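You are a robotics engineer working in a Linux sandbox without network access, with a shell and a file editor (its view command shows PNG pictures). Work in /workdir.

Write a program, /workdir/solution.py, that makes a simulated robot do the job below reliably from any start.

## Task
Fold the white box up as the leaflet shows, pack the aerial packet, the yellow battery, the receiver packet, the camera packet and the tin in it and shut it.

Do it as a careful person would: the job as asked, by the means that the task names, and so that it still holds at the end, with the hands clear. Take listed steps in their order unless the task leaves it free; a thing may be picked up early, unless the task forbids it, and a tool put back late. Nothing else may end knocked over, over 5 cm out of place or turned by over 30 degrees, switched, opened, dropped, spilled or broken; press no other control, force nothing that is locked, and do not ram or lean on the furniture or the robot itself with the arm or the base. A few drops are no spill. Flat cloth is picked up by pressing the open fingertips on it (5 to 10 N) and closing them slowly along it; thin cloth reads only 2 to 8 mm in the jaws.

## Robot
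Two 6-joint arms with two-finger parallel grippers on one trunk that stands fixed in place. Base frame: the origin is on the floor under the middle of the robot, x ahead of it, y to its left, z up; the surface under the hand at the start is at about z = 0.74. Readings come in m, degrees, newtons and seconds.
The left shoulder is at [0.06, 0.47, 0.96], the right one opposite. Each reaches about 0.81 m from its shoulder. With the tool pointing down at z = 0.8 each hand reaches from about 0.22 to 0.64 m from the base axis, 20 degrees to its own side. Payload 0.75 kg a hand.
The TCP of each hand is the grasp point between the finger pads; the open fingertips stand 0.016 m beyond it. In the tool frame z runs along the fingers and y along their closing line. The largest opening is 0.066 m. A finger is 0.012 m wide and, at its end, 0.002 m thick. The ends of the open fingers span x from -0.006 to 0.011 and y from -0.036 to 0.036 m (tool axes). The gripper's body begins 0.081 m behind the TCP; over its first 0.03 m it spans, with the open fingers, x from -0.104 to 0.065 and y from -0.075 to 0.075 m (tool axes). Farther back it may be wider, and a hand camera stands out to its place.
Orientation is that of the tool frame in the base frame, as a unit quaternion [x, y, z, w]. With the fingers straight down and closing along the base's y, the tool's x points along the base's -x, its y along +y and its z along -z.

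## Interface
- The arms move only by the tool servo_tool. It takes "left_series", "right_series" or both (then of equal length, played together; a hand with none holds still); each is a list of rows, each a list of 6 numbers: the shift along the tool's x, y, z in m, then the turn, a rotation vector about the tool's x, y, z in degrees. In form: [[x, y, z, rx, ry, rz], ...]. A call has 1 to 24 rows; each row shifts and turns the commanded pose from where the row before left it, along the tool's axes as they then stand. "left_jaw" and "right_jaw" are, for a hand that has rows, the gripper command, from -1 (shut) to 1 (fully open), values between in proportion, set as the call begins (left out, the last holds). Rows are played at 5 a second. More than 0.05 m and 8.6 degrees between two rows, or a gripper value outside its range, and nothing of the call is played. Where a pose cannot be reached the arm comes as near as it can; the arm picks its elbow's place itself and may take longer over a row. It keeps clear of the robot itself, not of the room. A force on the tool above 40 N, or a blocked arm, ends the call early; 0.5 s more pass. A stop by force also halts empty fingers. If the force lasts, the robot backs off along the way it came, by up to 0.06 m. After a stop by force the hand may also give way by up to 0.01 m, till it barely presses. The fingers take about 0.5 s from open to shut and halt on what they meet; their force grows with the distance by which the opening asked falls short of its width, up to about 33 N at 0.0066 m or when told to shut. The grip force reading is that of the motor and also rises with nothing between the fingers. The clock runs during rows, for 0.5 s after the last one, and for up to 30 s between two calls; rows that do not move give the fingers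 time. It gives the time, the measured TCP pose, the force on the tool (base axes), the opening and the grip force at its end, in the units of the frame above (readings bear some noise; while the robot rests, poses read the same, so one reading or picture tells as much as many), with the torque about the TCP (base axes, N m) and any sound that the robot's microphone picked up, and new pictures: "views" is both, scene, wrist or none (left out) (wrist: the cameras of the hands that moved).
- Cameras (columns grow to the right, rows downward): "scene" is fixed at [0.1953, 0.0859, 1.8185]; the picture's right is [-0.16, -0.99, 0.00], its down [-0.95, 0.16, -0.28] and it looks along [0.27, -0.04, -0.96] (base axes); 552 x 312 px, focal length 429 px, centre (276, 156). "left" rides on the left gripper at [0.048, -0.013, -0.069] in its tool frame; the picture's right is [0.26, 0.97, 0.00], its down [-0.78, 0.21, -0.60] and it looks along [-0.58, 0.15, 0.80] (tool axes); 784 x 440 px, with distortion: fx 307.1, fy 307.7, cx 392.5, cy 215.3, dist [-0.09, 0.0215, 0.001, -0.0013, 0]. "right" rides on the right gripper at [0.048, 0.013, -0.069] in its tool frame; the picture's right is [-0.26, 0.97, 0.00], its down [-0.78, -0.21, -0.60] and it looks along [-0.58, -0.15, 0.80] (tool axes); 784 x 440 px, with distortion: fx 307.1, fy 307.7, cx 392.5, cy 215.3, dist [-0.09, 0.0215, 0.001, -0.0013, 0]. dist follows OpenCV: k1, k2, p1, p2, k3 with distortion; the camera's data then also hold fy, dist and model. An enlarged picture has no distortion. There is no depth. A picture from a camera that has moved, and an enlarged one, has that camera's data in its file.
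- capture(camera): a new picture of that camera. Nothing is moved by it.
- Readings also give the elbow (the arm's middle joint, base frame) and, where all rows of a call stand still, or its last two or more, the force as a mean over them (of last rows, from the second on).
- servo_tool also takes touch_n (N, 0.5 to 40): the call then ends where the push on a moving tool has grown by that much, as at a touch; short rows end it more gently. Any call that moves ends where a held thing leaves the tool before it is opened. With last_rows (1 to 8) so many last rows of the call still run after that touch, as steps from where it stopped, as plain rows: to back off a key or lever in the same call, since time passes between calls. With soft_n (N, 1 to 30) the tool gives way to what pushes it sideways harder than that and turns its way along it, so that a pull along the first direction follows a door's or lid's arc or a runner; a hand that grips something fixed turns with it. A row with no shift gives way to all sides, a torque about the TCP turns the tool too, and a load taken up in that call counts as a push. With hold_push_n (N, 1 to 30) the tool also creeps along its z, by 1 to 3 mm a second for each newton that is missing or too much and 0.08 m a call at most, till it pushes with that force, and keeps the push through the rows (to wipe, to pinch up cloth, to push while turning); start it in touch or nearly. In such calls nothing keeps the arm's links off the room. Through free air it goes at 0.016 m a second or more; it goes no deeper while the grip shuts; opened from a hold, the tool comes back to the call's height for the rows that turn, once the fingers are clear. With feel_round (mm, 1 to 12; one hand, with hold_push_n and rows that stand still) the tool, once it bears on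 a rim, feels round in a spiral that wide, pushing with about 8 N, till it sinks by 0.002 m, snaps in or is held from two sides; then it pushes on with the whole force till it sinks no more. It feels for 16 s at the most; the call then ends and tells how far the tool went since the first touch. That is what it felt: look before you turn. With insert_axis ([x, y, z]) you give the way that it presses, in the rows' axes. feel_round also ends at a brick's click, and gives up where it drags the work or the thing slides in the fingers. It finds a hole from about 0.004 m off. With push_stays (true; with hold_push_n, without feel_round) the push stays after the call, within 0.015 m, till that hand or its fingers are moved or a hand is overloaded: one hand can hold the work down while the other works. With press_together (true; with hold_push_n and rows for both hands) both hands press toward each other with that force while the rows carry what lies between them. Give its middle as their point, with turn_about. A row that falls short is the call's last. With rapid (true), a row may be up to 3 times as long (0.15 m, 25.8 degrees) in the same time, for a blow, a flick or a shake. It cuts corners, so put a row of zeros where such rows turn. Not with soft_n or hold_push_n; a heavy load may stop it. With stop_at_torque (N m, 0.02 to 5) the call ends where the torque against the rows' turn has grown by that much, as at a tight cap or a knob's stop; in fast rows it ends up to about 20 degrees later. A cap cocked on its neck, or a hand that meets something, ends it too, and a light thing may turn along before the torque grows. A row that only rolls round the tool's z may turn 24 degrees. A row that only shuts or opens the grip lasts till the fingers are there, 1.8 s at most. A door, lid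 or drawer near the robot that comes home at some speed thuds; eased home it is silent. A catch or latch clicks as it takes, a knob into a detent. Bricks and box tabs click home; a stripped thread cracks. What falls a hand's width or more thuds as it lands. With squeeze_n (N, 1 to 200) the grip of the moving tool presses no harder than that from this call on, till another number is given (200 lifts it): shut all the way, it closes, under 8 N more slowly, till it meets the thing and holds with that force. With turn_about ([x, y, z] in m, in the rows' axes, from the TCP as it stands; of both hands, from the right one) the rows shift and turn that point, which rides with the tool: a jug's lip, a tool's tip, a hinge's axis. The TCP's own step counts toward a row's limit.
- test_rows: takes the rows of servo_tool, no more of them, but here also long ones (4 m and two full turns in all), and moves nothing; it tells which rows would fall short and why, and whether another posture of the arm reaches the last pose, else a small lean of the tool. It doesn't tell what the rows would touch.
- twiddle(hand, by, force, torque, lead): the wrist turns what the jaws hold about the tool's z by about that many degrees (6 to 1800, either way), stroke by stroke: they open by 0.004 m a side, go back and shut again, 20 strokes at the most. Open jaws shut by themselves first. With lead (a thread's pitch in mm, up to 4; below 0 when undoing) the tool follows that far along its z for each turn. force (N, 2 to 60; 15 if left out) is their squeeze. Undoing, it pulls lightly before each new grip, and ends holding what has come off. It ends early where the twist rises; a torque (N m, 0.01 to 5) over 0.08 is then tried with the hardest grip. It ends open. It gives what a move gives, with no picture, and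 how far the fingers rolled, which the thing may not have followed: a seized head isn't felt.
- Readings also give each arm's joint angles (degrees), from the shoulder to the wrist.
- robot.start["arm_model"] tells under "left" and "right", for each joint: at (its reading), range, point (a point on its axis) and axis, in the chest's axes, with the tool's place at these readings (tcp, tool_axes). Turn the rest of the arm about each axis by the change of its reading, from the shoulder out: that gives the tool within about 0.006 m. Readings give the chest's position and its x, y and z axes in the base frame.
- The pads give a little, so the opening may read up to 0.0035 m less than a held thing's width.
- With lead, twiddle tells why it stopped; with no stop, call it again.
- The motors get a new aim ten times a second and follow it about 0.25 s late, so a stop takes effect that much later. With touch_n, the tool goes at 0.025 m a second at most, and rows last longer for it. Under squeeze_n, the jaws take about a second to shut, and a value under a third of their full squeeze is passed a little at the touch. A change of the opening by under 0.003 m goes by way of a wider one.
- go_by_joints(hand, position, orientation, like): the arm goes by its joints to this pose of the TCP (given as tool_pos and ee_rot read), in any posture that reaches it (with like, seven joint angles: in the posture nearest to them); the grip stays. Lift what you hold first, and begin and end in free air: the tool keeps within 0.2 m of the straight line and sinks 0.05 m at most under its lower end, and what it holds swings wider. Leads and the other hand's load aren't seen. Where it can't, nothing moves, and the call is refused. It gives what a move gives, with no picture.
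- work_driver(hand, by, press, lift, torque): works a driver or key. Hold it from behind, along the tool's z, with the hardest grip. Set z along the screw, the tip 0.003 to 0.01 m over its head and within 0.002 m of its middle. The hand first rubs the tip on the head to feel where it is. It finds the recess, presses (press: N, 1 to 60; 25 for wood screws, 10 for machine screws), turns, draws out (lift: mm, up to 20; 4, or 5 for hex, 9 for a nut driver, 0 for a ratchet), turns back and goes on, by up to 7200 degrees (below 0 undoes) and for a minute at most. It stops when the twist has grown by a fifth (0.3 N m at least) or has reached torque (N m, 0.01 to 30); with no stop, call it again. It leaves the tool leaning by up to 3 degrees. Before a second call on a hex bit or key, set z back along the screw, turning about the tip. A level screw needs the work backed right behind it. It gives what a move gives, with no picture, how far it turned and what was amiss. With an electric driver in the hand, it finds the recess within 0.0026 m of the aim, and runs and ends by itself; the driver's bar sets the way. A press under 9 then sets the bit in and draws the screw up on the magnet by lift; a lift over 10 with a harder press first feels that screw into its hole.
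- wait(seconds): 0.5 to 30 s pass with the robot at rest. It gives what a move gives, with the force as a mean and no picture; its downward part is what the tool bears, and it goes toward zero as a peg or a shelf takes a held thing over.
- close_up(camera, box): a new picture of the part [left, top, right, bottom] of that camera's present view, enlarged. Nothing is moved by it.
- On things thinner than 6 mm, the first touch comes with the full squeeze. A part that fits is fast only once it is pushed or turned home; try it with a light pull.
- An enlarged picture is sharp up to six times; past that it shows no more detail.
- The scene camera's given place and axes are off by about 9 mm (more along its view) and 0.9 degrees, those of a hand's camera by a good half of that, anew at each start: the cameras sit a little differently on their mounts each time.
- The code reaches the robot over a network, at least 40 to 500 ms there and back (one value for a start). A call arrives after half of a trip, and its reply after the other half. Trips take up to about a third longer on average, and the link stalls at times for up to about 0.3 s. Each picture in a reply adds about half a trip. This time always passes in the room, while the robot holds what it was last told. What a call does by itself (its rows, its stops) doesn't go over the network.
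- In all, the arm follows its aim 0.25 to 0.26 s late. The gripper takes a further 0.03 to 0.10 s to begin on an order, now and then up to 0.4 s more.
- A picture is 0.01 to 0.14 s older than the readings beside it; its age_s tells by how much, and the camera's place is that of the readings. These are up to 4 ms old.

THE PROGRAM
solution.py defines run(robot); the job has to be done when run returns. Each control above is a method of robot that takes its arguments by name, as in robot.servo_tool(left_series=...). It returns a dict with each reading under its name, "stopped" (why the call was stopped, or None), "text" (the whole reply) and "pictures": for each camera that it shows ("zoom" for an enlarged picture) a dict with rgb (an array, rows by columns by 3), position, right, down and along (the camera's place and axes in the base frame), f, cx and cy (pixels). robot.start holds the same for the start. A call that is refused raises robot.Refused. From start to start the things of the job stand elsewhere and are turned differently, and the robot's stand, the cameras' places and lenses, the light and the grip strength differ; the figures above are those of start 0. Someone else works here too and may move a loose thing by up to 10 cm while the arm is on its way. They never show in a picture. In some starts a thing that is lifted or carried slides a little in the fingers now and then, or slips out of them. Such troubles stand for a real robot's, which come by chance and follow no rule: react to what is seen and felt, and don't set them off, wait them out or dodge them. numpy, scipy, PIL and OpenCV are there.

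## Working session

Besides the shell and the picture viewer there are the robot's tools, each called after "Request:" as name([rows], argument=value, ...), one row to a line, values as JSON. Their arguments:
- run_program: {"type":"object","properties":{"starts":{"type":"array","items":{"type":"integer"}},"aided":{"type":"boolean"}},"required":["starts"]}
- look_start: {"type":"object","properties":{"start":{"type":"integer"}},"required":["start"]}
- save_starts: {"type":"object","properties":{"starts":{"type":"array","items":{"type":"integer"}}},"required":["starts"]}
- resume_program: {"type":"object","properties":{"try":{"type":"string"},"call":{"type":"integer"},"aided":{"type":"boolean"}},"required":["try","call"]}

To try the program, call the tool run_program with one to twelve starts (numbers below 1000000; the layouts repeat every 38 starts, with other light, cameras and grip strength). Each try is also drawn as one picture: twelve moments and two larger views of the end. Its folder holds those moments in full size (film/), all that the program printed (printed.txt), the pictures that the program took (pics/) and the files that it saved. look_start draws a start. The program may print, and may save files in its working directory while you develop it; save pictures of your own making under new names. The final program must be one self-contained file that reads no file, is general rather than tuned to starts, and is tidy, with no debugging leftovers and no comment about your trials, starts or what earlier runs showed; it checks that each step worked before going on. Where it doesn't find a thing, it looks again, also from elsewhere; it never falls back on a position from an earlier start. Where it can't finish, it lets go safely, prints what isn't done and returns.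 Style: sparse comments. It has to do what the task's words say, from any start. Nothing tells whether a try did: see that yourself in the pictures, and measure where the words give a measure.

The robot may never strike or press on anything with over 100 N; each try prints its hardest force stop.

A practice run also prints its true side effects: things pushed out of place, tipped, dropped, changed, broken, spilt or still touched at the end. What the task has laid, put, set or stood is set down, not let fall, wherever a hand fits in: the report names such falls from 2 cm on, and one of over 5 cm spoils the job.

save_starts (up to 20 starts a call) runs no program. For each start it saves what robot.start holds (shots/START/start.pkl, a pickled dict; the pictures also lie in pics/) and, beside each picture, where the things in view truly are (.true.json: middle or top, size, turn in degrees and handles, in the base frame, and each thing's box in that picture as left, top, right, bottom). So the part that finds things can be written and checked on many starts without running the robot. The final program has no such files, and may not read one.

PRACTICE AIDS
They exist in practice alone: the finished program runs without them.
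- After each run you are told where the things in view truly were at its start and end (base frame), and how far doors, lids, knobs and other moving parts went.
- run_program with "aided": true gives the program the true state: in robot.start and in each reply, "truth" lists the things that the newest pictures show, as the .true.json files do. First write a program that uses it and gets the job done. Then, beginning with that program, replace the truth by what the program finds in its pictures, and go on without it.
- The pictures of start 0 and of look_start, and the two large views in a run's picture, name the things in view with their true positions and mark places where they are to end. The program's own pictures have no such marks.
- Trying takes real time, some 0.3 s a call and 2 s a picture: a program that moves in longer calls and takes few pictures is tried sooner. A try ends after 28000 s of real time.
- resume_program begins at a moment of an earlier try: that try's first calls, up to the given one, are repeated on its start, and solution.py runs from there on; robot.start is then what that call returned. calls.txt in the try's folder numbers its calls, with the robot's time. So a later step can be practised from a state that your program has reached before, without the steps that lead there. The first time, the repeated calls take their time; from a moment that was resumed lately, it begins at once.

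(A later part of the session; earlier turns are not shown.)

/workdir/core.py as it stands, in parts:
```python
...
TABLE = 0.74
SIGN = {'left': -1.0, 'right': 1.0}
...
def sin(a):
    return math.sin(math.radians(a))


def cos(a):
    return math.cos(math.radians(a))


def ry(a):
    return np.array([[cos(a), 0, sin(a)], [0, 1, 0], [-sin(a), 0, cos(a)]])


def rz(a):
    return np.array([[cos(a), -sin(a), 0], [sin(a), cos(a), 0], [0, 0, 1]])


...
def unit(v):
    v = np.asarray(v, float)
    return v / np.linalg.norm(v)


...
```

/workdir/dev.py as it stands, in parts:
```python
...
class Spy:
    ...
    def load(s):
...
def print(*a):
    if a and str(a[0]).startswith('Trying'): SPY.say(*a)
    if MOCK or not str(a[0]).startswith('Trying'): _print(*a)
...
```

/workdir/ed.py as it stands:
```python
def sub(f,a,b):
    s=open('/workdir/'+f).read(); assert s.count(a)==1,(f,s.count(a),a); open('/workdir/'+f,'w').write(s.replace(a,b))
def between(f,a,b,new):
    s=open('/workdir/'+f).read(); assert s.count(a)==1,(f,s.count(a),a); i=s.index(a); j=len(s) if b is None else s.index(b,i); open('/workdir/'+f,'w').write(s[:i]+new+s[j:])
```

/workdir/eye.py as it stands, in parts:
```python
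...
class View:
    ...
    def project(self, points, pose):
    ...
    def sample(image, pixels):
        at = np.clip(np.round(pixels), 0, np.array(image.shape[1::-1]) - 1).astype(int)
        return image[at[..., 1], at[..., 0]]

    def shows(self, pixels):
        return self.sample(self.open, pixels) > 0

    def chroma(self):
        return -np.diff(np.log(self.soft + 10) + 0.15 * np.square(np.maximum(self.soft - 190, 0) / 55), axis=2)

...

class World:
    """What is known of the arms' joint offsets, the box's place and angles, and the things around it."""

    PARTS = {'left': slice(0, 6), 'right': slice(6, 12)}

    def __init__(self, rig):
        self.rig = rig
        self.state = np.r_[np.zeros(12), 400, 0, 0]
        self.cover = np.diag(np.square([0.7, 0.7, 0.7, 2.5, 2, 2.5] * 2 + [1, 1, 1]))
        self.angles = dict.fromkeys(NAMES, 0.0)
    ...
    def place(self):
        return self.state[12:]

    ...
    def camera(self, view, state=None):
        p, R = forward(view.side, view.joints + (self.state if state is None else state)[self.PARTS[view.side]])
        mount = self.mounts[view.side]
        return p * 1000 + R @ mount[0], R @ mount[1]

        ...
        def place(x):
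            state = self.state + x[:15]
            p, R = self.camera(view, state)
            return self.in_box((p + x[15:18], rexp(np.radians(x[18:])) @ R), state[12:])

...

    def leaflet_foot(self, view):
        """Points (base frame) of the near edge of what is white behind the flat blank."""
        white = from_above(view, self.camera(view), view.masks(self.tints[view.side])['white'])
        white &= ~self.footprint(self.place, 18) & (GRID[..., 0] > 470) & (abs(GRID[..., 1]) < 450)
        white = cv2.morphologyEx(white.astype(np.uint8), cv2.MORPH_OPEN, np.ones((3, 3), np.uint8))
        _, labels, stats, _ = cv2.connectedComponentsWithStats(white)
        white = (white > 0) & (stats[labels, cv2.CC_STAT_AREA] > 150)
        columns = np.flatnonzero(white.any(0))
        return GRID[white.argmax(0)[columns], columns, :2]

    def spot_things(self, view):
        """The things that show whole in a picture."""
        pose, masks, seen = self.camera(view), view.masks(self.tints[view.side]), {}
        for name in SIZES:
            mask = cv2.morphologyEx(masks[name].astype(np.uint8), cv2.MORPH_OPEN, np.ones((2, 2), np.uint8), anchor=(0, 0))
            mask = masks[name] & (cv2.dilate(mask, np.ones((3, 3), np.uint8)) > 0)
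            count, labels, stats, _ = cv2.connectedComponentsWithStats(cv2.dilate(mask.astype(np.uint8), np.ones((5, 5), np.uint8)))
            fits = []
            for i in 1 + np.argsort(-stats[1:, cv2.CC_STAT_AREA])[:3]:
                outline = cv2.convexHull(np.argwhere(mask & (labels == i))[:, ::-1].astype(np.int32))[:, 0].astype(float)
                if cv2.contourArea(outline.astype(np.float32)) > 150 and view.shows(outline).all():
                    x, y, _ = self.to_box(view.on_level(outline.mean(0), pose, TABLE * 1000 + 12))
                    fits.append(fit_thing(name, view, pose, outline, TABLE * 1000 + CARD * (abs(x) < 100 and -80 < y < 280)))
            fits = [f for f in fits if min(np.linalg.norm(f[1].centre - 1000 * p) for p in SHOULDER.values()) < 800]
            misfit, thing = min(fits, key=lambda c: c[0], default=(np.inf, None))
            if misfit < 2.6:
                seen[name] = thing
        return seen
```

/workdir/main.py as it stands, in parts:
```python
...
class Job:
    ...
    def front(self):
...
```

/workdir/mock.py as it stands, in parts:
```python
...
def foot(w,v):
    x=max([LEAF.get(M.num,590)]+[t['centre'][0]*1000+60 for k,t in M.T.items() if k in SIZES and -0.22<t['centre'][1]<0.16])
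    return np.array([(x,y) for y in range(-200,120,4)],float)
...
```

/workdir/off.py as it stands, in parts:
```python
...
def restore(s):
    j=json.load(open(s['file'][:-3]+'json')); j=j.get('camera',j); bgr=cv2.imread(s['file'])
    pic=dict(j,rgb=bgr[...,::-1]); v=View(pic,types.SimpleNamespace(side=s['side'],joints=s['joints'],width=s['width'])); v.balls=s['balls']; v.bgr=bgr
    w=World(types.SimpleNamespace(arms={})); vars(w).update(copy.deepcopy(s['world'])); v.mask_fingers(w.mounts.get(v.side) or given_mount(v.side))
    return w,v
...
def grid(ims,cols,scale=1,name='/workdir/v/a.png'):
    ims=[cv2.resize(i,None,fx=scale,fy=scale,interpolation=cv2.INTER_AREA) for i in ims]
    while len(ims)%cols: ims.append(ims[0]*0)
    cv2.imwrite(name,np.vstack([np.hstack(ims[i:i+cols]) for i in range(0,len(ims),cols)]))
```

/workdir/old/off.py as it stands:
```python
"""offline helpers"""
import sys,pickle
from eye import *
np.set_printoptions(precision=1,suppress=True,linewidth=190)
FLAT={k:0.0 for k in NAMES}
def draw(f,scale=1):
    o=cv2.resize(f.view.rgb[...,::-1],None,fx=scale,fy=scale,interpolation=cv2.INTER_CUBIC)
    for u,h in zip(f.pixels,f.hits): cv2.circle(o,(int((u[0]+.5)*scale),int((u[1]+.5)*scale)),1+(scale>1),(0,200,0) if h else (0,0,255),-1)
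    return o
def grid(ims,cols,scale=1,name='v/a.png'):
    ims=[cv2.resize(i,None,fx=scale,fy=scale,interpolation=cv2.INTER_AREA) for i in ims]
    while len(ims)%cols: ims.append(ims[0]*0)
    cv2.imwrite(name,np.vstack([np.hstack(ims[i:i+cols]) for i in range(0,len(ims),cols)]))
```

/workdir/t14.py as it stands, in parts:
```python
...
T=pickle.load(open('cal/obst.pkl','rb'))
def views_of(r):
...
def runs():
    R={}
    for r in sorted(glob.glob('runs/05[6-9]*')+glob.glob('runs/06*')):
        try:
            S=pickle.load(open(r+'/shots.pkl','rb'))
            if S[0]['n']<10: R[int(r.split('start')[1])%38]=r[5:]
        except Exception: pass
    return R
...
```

View /workdir/v/a.png

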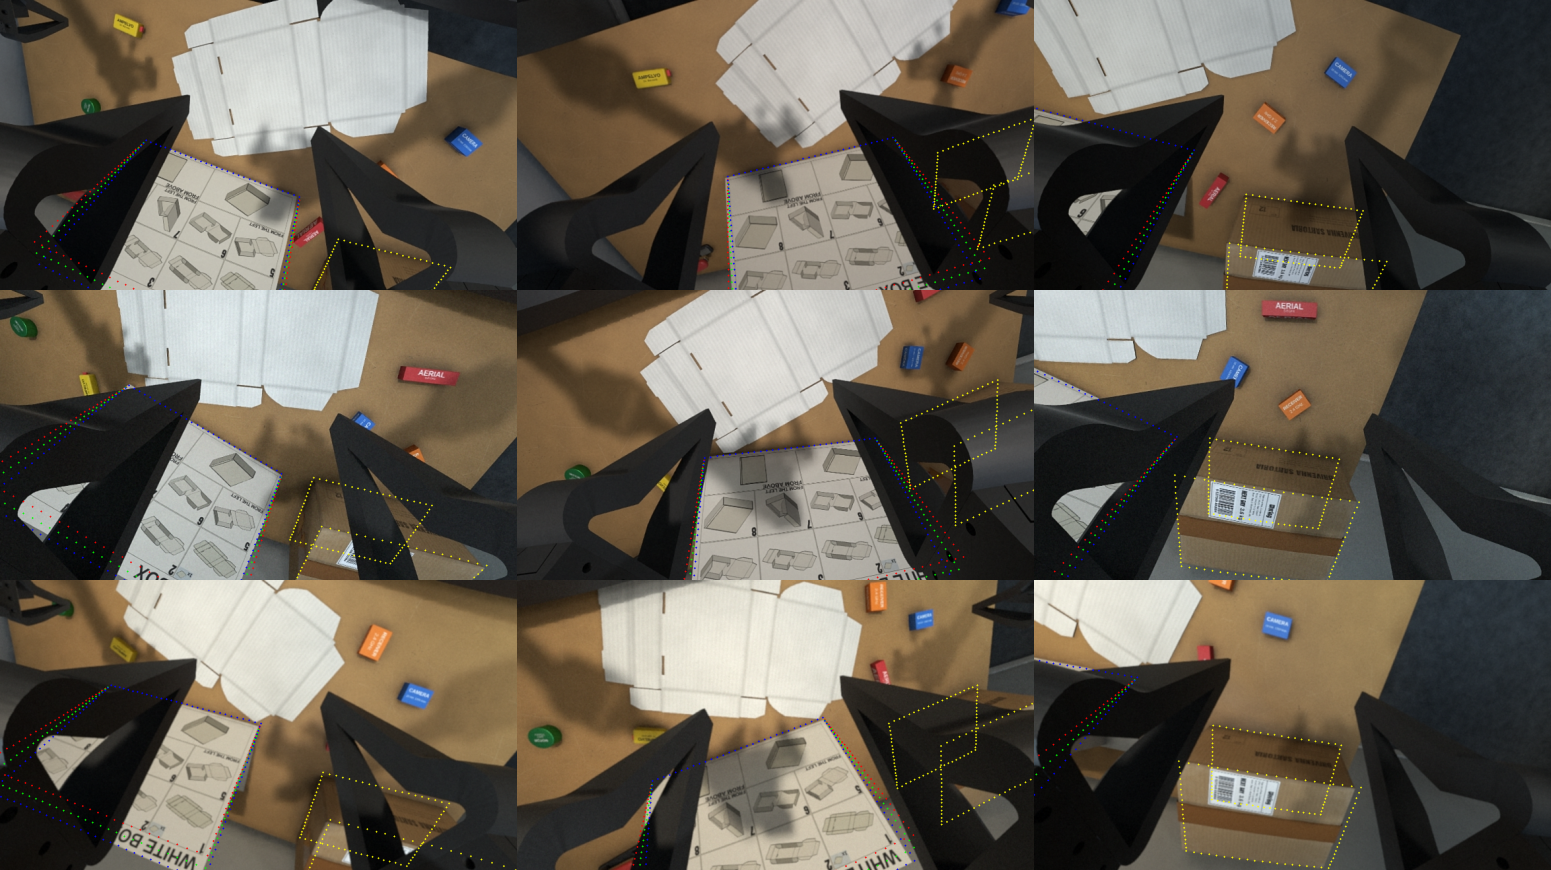

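```bash
cd /workdir && cp -r *.py old/ 2>/dev/null; cat > t15.py <<'E'
from t14 import *
class Prop:
    """A block at the back of the table that is not to be touched. Its place is the middle of its front foot, and its turn."""

    def __init__(self, size, lean, place):
        self.size, self.lean, self.place = np.array(size, float), lean, np.array(place, float)
        self.R, self.foot = rz(place[2]) @ ry(lean), np.r_[place[:2], 1000 * TABLE]

    def borders(self):
        """Rows of points just to either side of each edge that shows from the front."""
        depth, width, height = np.diag(self.size)
        lines = [(-width / 2 + level, width, X + Z) for level in (0, height)] + [(s * width / 2, height, Y) for s in (-1, 1)]
        lines += [(height + s * width / 2, depth, Y) for s in (-1, 1) if not self.lean]
        t = np.linspace(0.04, 0.96, 14)[:, None]
        return np.array([[start + t * way + side * unit(across) for start, way, across in lines] for side in (-5, 5)]) @ self.R.T

def find_prop(w, views, size, lean, xs, ys):
    def scores(feet, yaw):
        total = np.zeros(len(feet))
        for view, image in zip(views, images):
            pixels = view.project(feet[:, None, None, None] + Prop(size, lean, (0, 0, yaw)).borders(), w.camera(view))
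            a, b = np.moveaxis(view.sample(image, pixels), 1, 0)
            total += np.linalg.norm((np.clip(a - b, -0.15, 0.15) * view.shows(pixels).all(1)[..., None]).sum(2), axis=2).sum(1)
        return total

    def best(xs, ys, yaws):
        feet = np.array([(x, y, 1000 * TABLE) for x in xs for y in ys])
        table = np.array([scores(feet, yaw) for yaw in yaws])
        i, j = np.unravel_index(table.argmax(), table.shape)
        return table.max(), (*feet[j, :2], yaws[i])

    images = [np.log(view.soft + 10) for view in views]
    _, (x, y, yaw) = best(np.arange(*xs, 7), np.arange(*ys, 7), np.arange(-24, 25, 3))
    fine = np.arange(-6, 7, 2)
    return best(x + fine, y + fine, yaw + fine / 2)
if __name__=='__main__':
    from multiprocessing import Pool
    R=runs()
    def one(k):
        w,V=views_of(R[k]); t=time.time(); s=f'{k:2d} '; res={}
        for name,size,lean,xs,ys,back in (('leaflet',(200,420,297),27,(500,760),(-260,200),96.5),('parcel',(220,300,150),0,(540,780),(260,560),110),('none',(220,300,150),0,(540,780),(-560,-260),110)):
            sc,p=find_prop(w,V,size,lean,xs,ys); s+=f'{name[:4]} {sc:.1f} {np.round(p)} '; res[name]=p
            if name in T.get(k,{}):
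                x,y,a=T[k][name]; s+=f'ERR {np.round(np.array(p)-[x-back*cos(a+90),y-back*sin(a+90),a+90])} '
        return s+f'{time.time()-t:.0f}s',res
    out=Pool(8).map(one,range(38))
    for s,_ in out: print(s)
    pickle.dump([r for _,r in out],open('cal/props.pkl','wb'))
E
nproc; OMP_NUM_THREADS=1 timeout 560 python3 t15.py
```

```text
2
 0 leaf 10.9 [652.  19.  10.] parc 15.0 [685. 431.   5.] ERR [2. 9. 1.] none 8.6 [ 764. -350.   -5.] 37s
 1 leaf 10.9 [586.  -5.  12.] ERR [ 6. 11.  3.] parc 12.8 [577. 260.  25.] ERR [  -6. -162.   21.] none 10.6 [ 703. -355.   -6.] 32s
 2 leaf 13.8 [ 654. -181.    4.] ERR [ 5. 16.  1.] parc 22.4 [671. 388.   6.] ERR [-12.  16.   2.] none 8.5 [ 764. -544.    4.] 38s
 3 leaf 13.0 [684. -22.  -4.] parc 18.6 [669. 423.   4.] ERR [-14.   1.   0.] none 11.2 [ 770. -385.   14.] 32s
 4 leaf 14.0 [650.  74.   3.] ERR [-8.  2.  1.] parc 14.0 [671. 438.   7.] none 10.8 [ 640. -280.    1.] 37s
 5 leaf 13.2 [651. -96.  -1.] ERR [  8. -10.   0.] parc 12.3 [694. 271.   3.] ERR [  11. -201.   -1.] none 9.6 [ 755. -450.    3.] 32s
 6 leaf 14.0 [645. -41.  -1.] parc 11.2 [680. 470.   3.] ERR [-3. -2. -1.] none 11.9 [ 666. -401.  -12.] 37s
 7 leaf 13.8 [675. -10.  -7.] parc 11.6 [682. 337.   2.] ERR [  -1. -135.   -2.] none 10.7 [ 764. -378.   15.] 32s
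 8 leaf 14.8 [594. -61.  -9.] ERR [15. 10. -1.] parc 17.7 [638. 428.   5.] ERR [5. 6. 1.] none 10.6 [ 745. -415.    7.] 37sTraceback (most recent call last):
  File "/workdir/t15.py", line 47, in <module>
    for s,_ in out: print(s)
        ^^^
TypeError: cannot unpack non-iterable NoneType object
```

```bash
cd /workdir && cat > t16.py <<'E'
from t14 import *
R=runs(); ims=[]
for k in (26,32,2,5,1,7,10,21,33,6,12,35):
    S=load(R[k]); s=next(s for s in S.values() if s['caller'][0]=='search' and s['side']=='left'); w,v=restore(s); x,y,a=T[k]['parcel']
    G=np.stack(np.meshgrid(np.arange(-130,130),np.arange(-190,190),[150],indexing='ij'),-1)[:,:,0]@rz(a+90).T+[x,y,740]
    uv=v.project(G,w.camera(v)).astype(np.float32); o=cv2.remap(v.bgr,uv[...,0],uv[...,1],cv2.INTER_LINEAR)
    cv2.rectangle(o,(40,20),(340,240),(0,255,255),1); cv2.putText(o,f'{k} {x:.0f} {y:.0f}',(5,255),0,0.5,(0,255,0),1); ims.append(o)
grid(ims,4)
E
python3 t16.py
```

```text
(no output)
```

View /workdir/v/a.png

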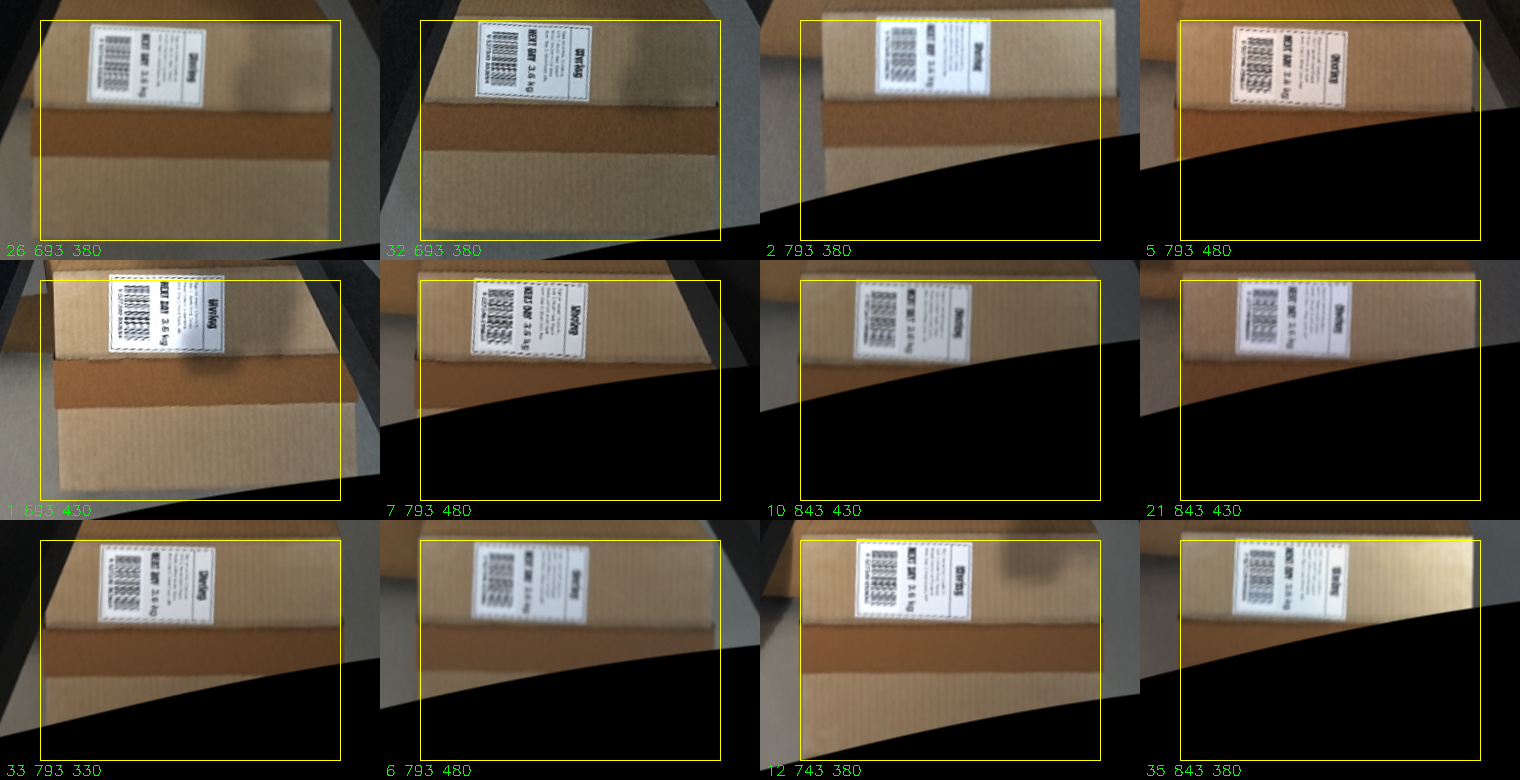

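```bash
cd /workdir && python3 - <<'E'
from ed import *
sub('eye.py','class World:\n','''# For each: its depth, width and height, how far it leans back, and a corner and two sides of the white sheet on it.
PROPS = {'leaflet': ((200, 420, 297), 27, [(0, -210, 0), (0, 420, 0), (0, 0, 297)]),
         'parcel': ((220, 300, 150), 0, [(4, -94, 150), (0, 114, 0), (78, 0, 0)])}


class Prop:
    """A block on the table that is not to be touched. Its place is the middle of its front foot (mm, base frame) and its turn."""

    def __init__(self, name, place):
        self.name, self.place = name, np.array(place, float)
        self.size, lean, self.sheet = map(np.array, PROPS[name])
        self.R, self.foot = rz(place[2]) @ ry(lean), np.r_[place[:2], 1000 * TABLE]

    def border(self):
        """Points just outside and just inside the edge of its sheet, counted from its foot."""
        corner, a, b = self.sheet
        t = np.linspace(0.06, 0.94, 14)[:, None]
        edges = [(corner + t * u + far * v, (2 * far - 1) * unit(v)) for u, v in ((a, b), (b, a)) for far in (0, 1)]
        return np.array([np.vstack([points + offset * out for points, out in edges]) for offset in (7, -7)]) @ self.R.T

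    def front(self):
        return (self.foot + np.linspace(-0.5, 0.5, 60)[:, None] * self.size[1] * self.R[:, 1])[:, :2]

    def distance(self, points):
        local = (points - self.foot) @ self.R - self.size * [0.5, 0, 0.5]
        beyond = abs(local) - self.size / 2
        return np.linalg.norm(np.maximum(beyond, 0), axis=-1) + np.minimum(beyond.max(-1), 0)


class World:
''')
between('eye.py','    def leaflet_foot(self, view):','    def spot_things','''    def spot_prop(self, name, views):
        """The prop whose sheet shows best as white within brown, and the length of border (in points) that bears it out."""
        def scores(feet, yaw):
            points, total = feet[:, None, None] + Prop(name, (0, 0, yaw)).border(), 0
            for view, brown in zip(views, browns):
                pixels = view.project(points, self.camera(view))
                outside, inside = np.moveaxis(view.sample(brown, pixels), 1, 0)
                total += ((np.clip(outside - inside, -0.25, 0.25) / 0.25 - 0.2) * view.shows(pixels).all(1)).sum(1)
            return total

        def best(xs, ys, yaws):
            feet = np.array([(x, y, 1000 * TABLE) for x in xs for y in ys])
            table = np.array([scores(feet, yaw) for yaw in yaws])
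            i, j = np.unravel_index(table.argmax(), table.shape)
            return Prop(name, (*feet[j, :2], yaws[i])), table.max()

        browns, fine = [view.chroma().sum(2) for view in views], np.arange(-8, 9, 2)
        x, y, yaw = best(np.arange(490, 780, 9), np.arange(-560, 561, 9), np.arange(-24, 25, 4))[0].place
        return best(x + fine, y + fine, yaw + fine / 2)

''')
E
cat > t15.py <<'E'
from t14 import *
def views_of(r):
    S=load(r); L=[s for s in S.values() if s['caller'][-1]=='wide_view']
    first=next(s for s in L if s['caller'][0]=='search'); w,_=restore(first)
    cal=[[s for s in L if s['n']<first['n'] and s['side']==k][-1] for k in SIGN]
    return w,[restore(dict(s,world=first['world']))[1] for s in cal+[s for s in L if s['n']>=first['n']][:2]]
from multiprocessing import Pool
R=runs()
def one(k):
    w,V=views_of(R[k]); t=time.time(); s=f'{k:2d} '; res={}
    for name,back in (('leaflet',96.5),('parcel',110)):
        p,sc=w.spot_prop(name,V); p=p.place; s+=f'{name[:4]} {sc:.0f} {np.round(p)} '; res[name]=p
        if name in T.get(k,{}):
            x,y,a=T[k][name]; s+=f'ERR {np.round(np.array(p)-[x-back*cos(a+90),y-back*sin(a+90),a+90])} '
    print(s+f'{time.time()-t:.0f}s',flush=True); return res
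pickle.dump(Pool(2).map(one,range(38),1),open('cal/props.pkl','wb'))
E
OMP_NUM_THREADS=1 timeout 570 python3 t15.py | sort -n
```

```text
 0 leaf 32 [652.  15.  13.] parc 45 [681. 432.   0.] ERR [-2. 10. -4.] 5s
 1 leaf 33 [582.  -2.  13.] ERR [ 2. 14.  4.] parc 45 [575. 436.   0.] ERR [-8. 14. -4.] 5s
 2 leaf 27 [ 656. -184.    4.] ERR [ 7. 13.  1.] parc 58 [675. 386.   7.] ERR [-8. 14.  3.] 5s
 3 leaf 31 [679. -20.  -3.] parc 45 [681. 430.  -3.] ERR [-2.  8. -7.] 5s
 4 leaf 34 [646.  79.   2.] ERR [-12.   7.   0.] parc 45 [674. 480.   0.] 5s
 5 leaf 30 [645. -98.   0.] ERR [  2. -12.   1.] parc 45 [688. 468.   0.] ERR [ 5. -4. -4.] 5s
 6 leaf 33 [649. -45.  -1.] parc 45 [688. 473.  -3.] ERR [ 5.  1. -7.] 5s
 7 leaf 29 [670. -18.  -5.] parc 45 [679. 470.   0.] ERR [-4. -2. -4.] 5s
 8 leaf 28 [591. -69.  -6.] ERR [12.  2.  2.] parc 45 [640. 434.   3.] ERR [ 7. 12. -1.] 5s
10 leaf 36 [717. -87.   3.] parc 42 [729. 419.   2.] ERR [-4. -3. -2.] 5s
11 leaf 32 [679.  11.  -4.] parc 45 [683. 434.  -3.] ERR [-0. 12. -7.] 5s
12 leaf 21 [624. -79.  -9.] parc 45 [636. 378.  -3.] ERR [ 3.  6. -7.] 5s
13 leaf 32 [609. -10.   4.] ERR [ 5. -8.  1.] parc 45 [634. 475.   2.] ERR [ 1.  3. -2.] 5s
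14 leaf 35 [622. -51.   2.] parc 45 [685. 425.  -3.] ERR [ 2.  3. -7.] 5s
15 leaf 35 [ 625. -149.   -5.] ERR [-3. 10. -1.] parc 57 [676. 380.   0.] ERR [-7.  8. -4.] 5s
16 leaf 35 [ 645. -126.    6.] parc 45 [679. 432.   0.] ERR [-4. 10. -4.] 5s
17 leaf 29 [630. -94.   9.] parc 49 [636. 358.   7.] ERR [  3. -14.   3.] 5s
18 leaf 37 [668.  -9.  -2.] parc 45 [690. 367.  -3.] ERR [ 7. -5. -7.] 5s
19 leaf 34 [650. -69.   2.] ERR [ 2. -9.  0.] parc 45 [688. 477.  -3.] 5s
20 leaf 26 [582.  32.   3.] parc 45 [632. 432.  -3.] 5s
21 leaf 28 [661. -32.   2.] parc 45 [726. 419.   2.] ERR [-7. -3. -2.] 5s
22 leaf 37 [630.  92.  -9.] ERR [1. 6. 0.] parc 45 [679. 479.   0.] ERR [-4.  7. -4.] 5s
23 leaf 34 [623. -83.  -4.] parc 45 [688. 378.  -4.] ERR [ 5.  6. -8.] 5s
24 leaf 25 [ 666. -116.   -8.] parc 45 [692. 427.  -3.] ERR [ 9.  5. -7.] 5s
25 leaf 31 [627. -94.   5.] parc 45 [638. 380.  -3.] ERR [ 5.  8. -7.] 5s
26 leaf 37 [ 535. -160.    1.] ERR [ 2.  1. -2.] parc 45 [591. 373.  -4.] ERR [ 8.  1. -8.] 5s
27 leaf 34 [667.  77.  -3.] parc 45 [684. 477.   0.] 5s
28 leaf 33 [602. -29.  -3.] ERR [ 1. -6. -1.] parc 45 [686. 470.   0.] ERR [ 3. -2. -4.] 5s
29 leaf 35 [562.  -3.  -1.] ERR [-4.  5.  0.] parc 45 [625. 428.   0.] ERR [-8.  6. -4.] 5s
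30 leaf 34 [ 627. -110.    1.] ERR [ 4. -1.  0.] parc 45 [636. 432.  -3.] ERR [ 3. 10. -7.] 5s
31 leaf 24 [620. -63.   1.] ERR [ 4. -6.  2.] parc 59 [638. 367.   2.] ERR [ 5. -5. -2.] 5s
32 leaf 21 [562. -51. -15.] ERR [ 4.  5. -1.] parc 46 [589. 376.   0.] ERR [ 6.  4. -4.] 5s
33 leaf 32 [ 689. -114.   -2.] parc 58 [686. 333.   1.] ERR [ 3. 11. -3.] 5s
34 leaf 29 [ 665. -177.    7.] parc 45 [683. 376.   0.] 5s
35 leaf 37 [675. -79.  11.] parc 51 [728. 369.   2.] ERR [-5. -3. -2.] 5s
36 leaf 30 [677. -44.   3.] parc 56 [673. 388.   4.] ERR [-10.  16.   0.] 5s
37 leaf 34 [620. -87.  11.] parc 47 [625. 430.   1.] ERR [-8.  8. -3.] 5s
```

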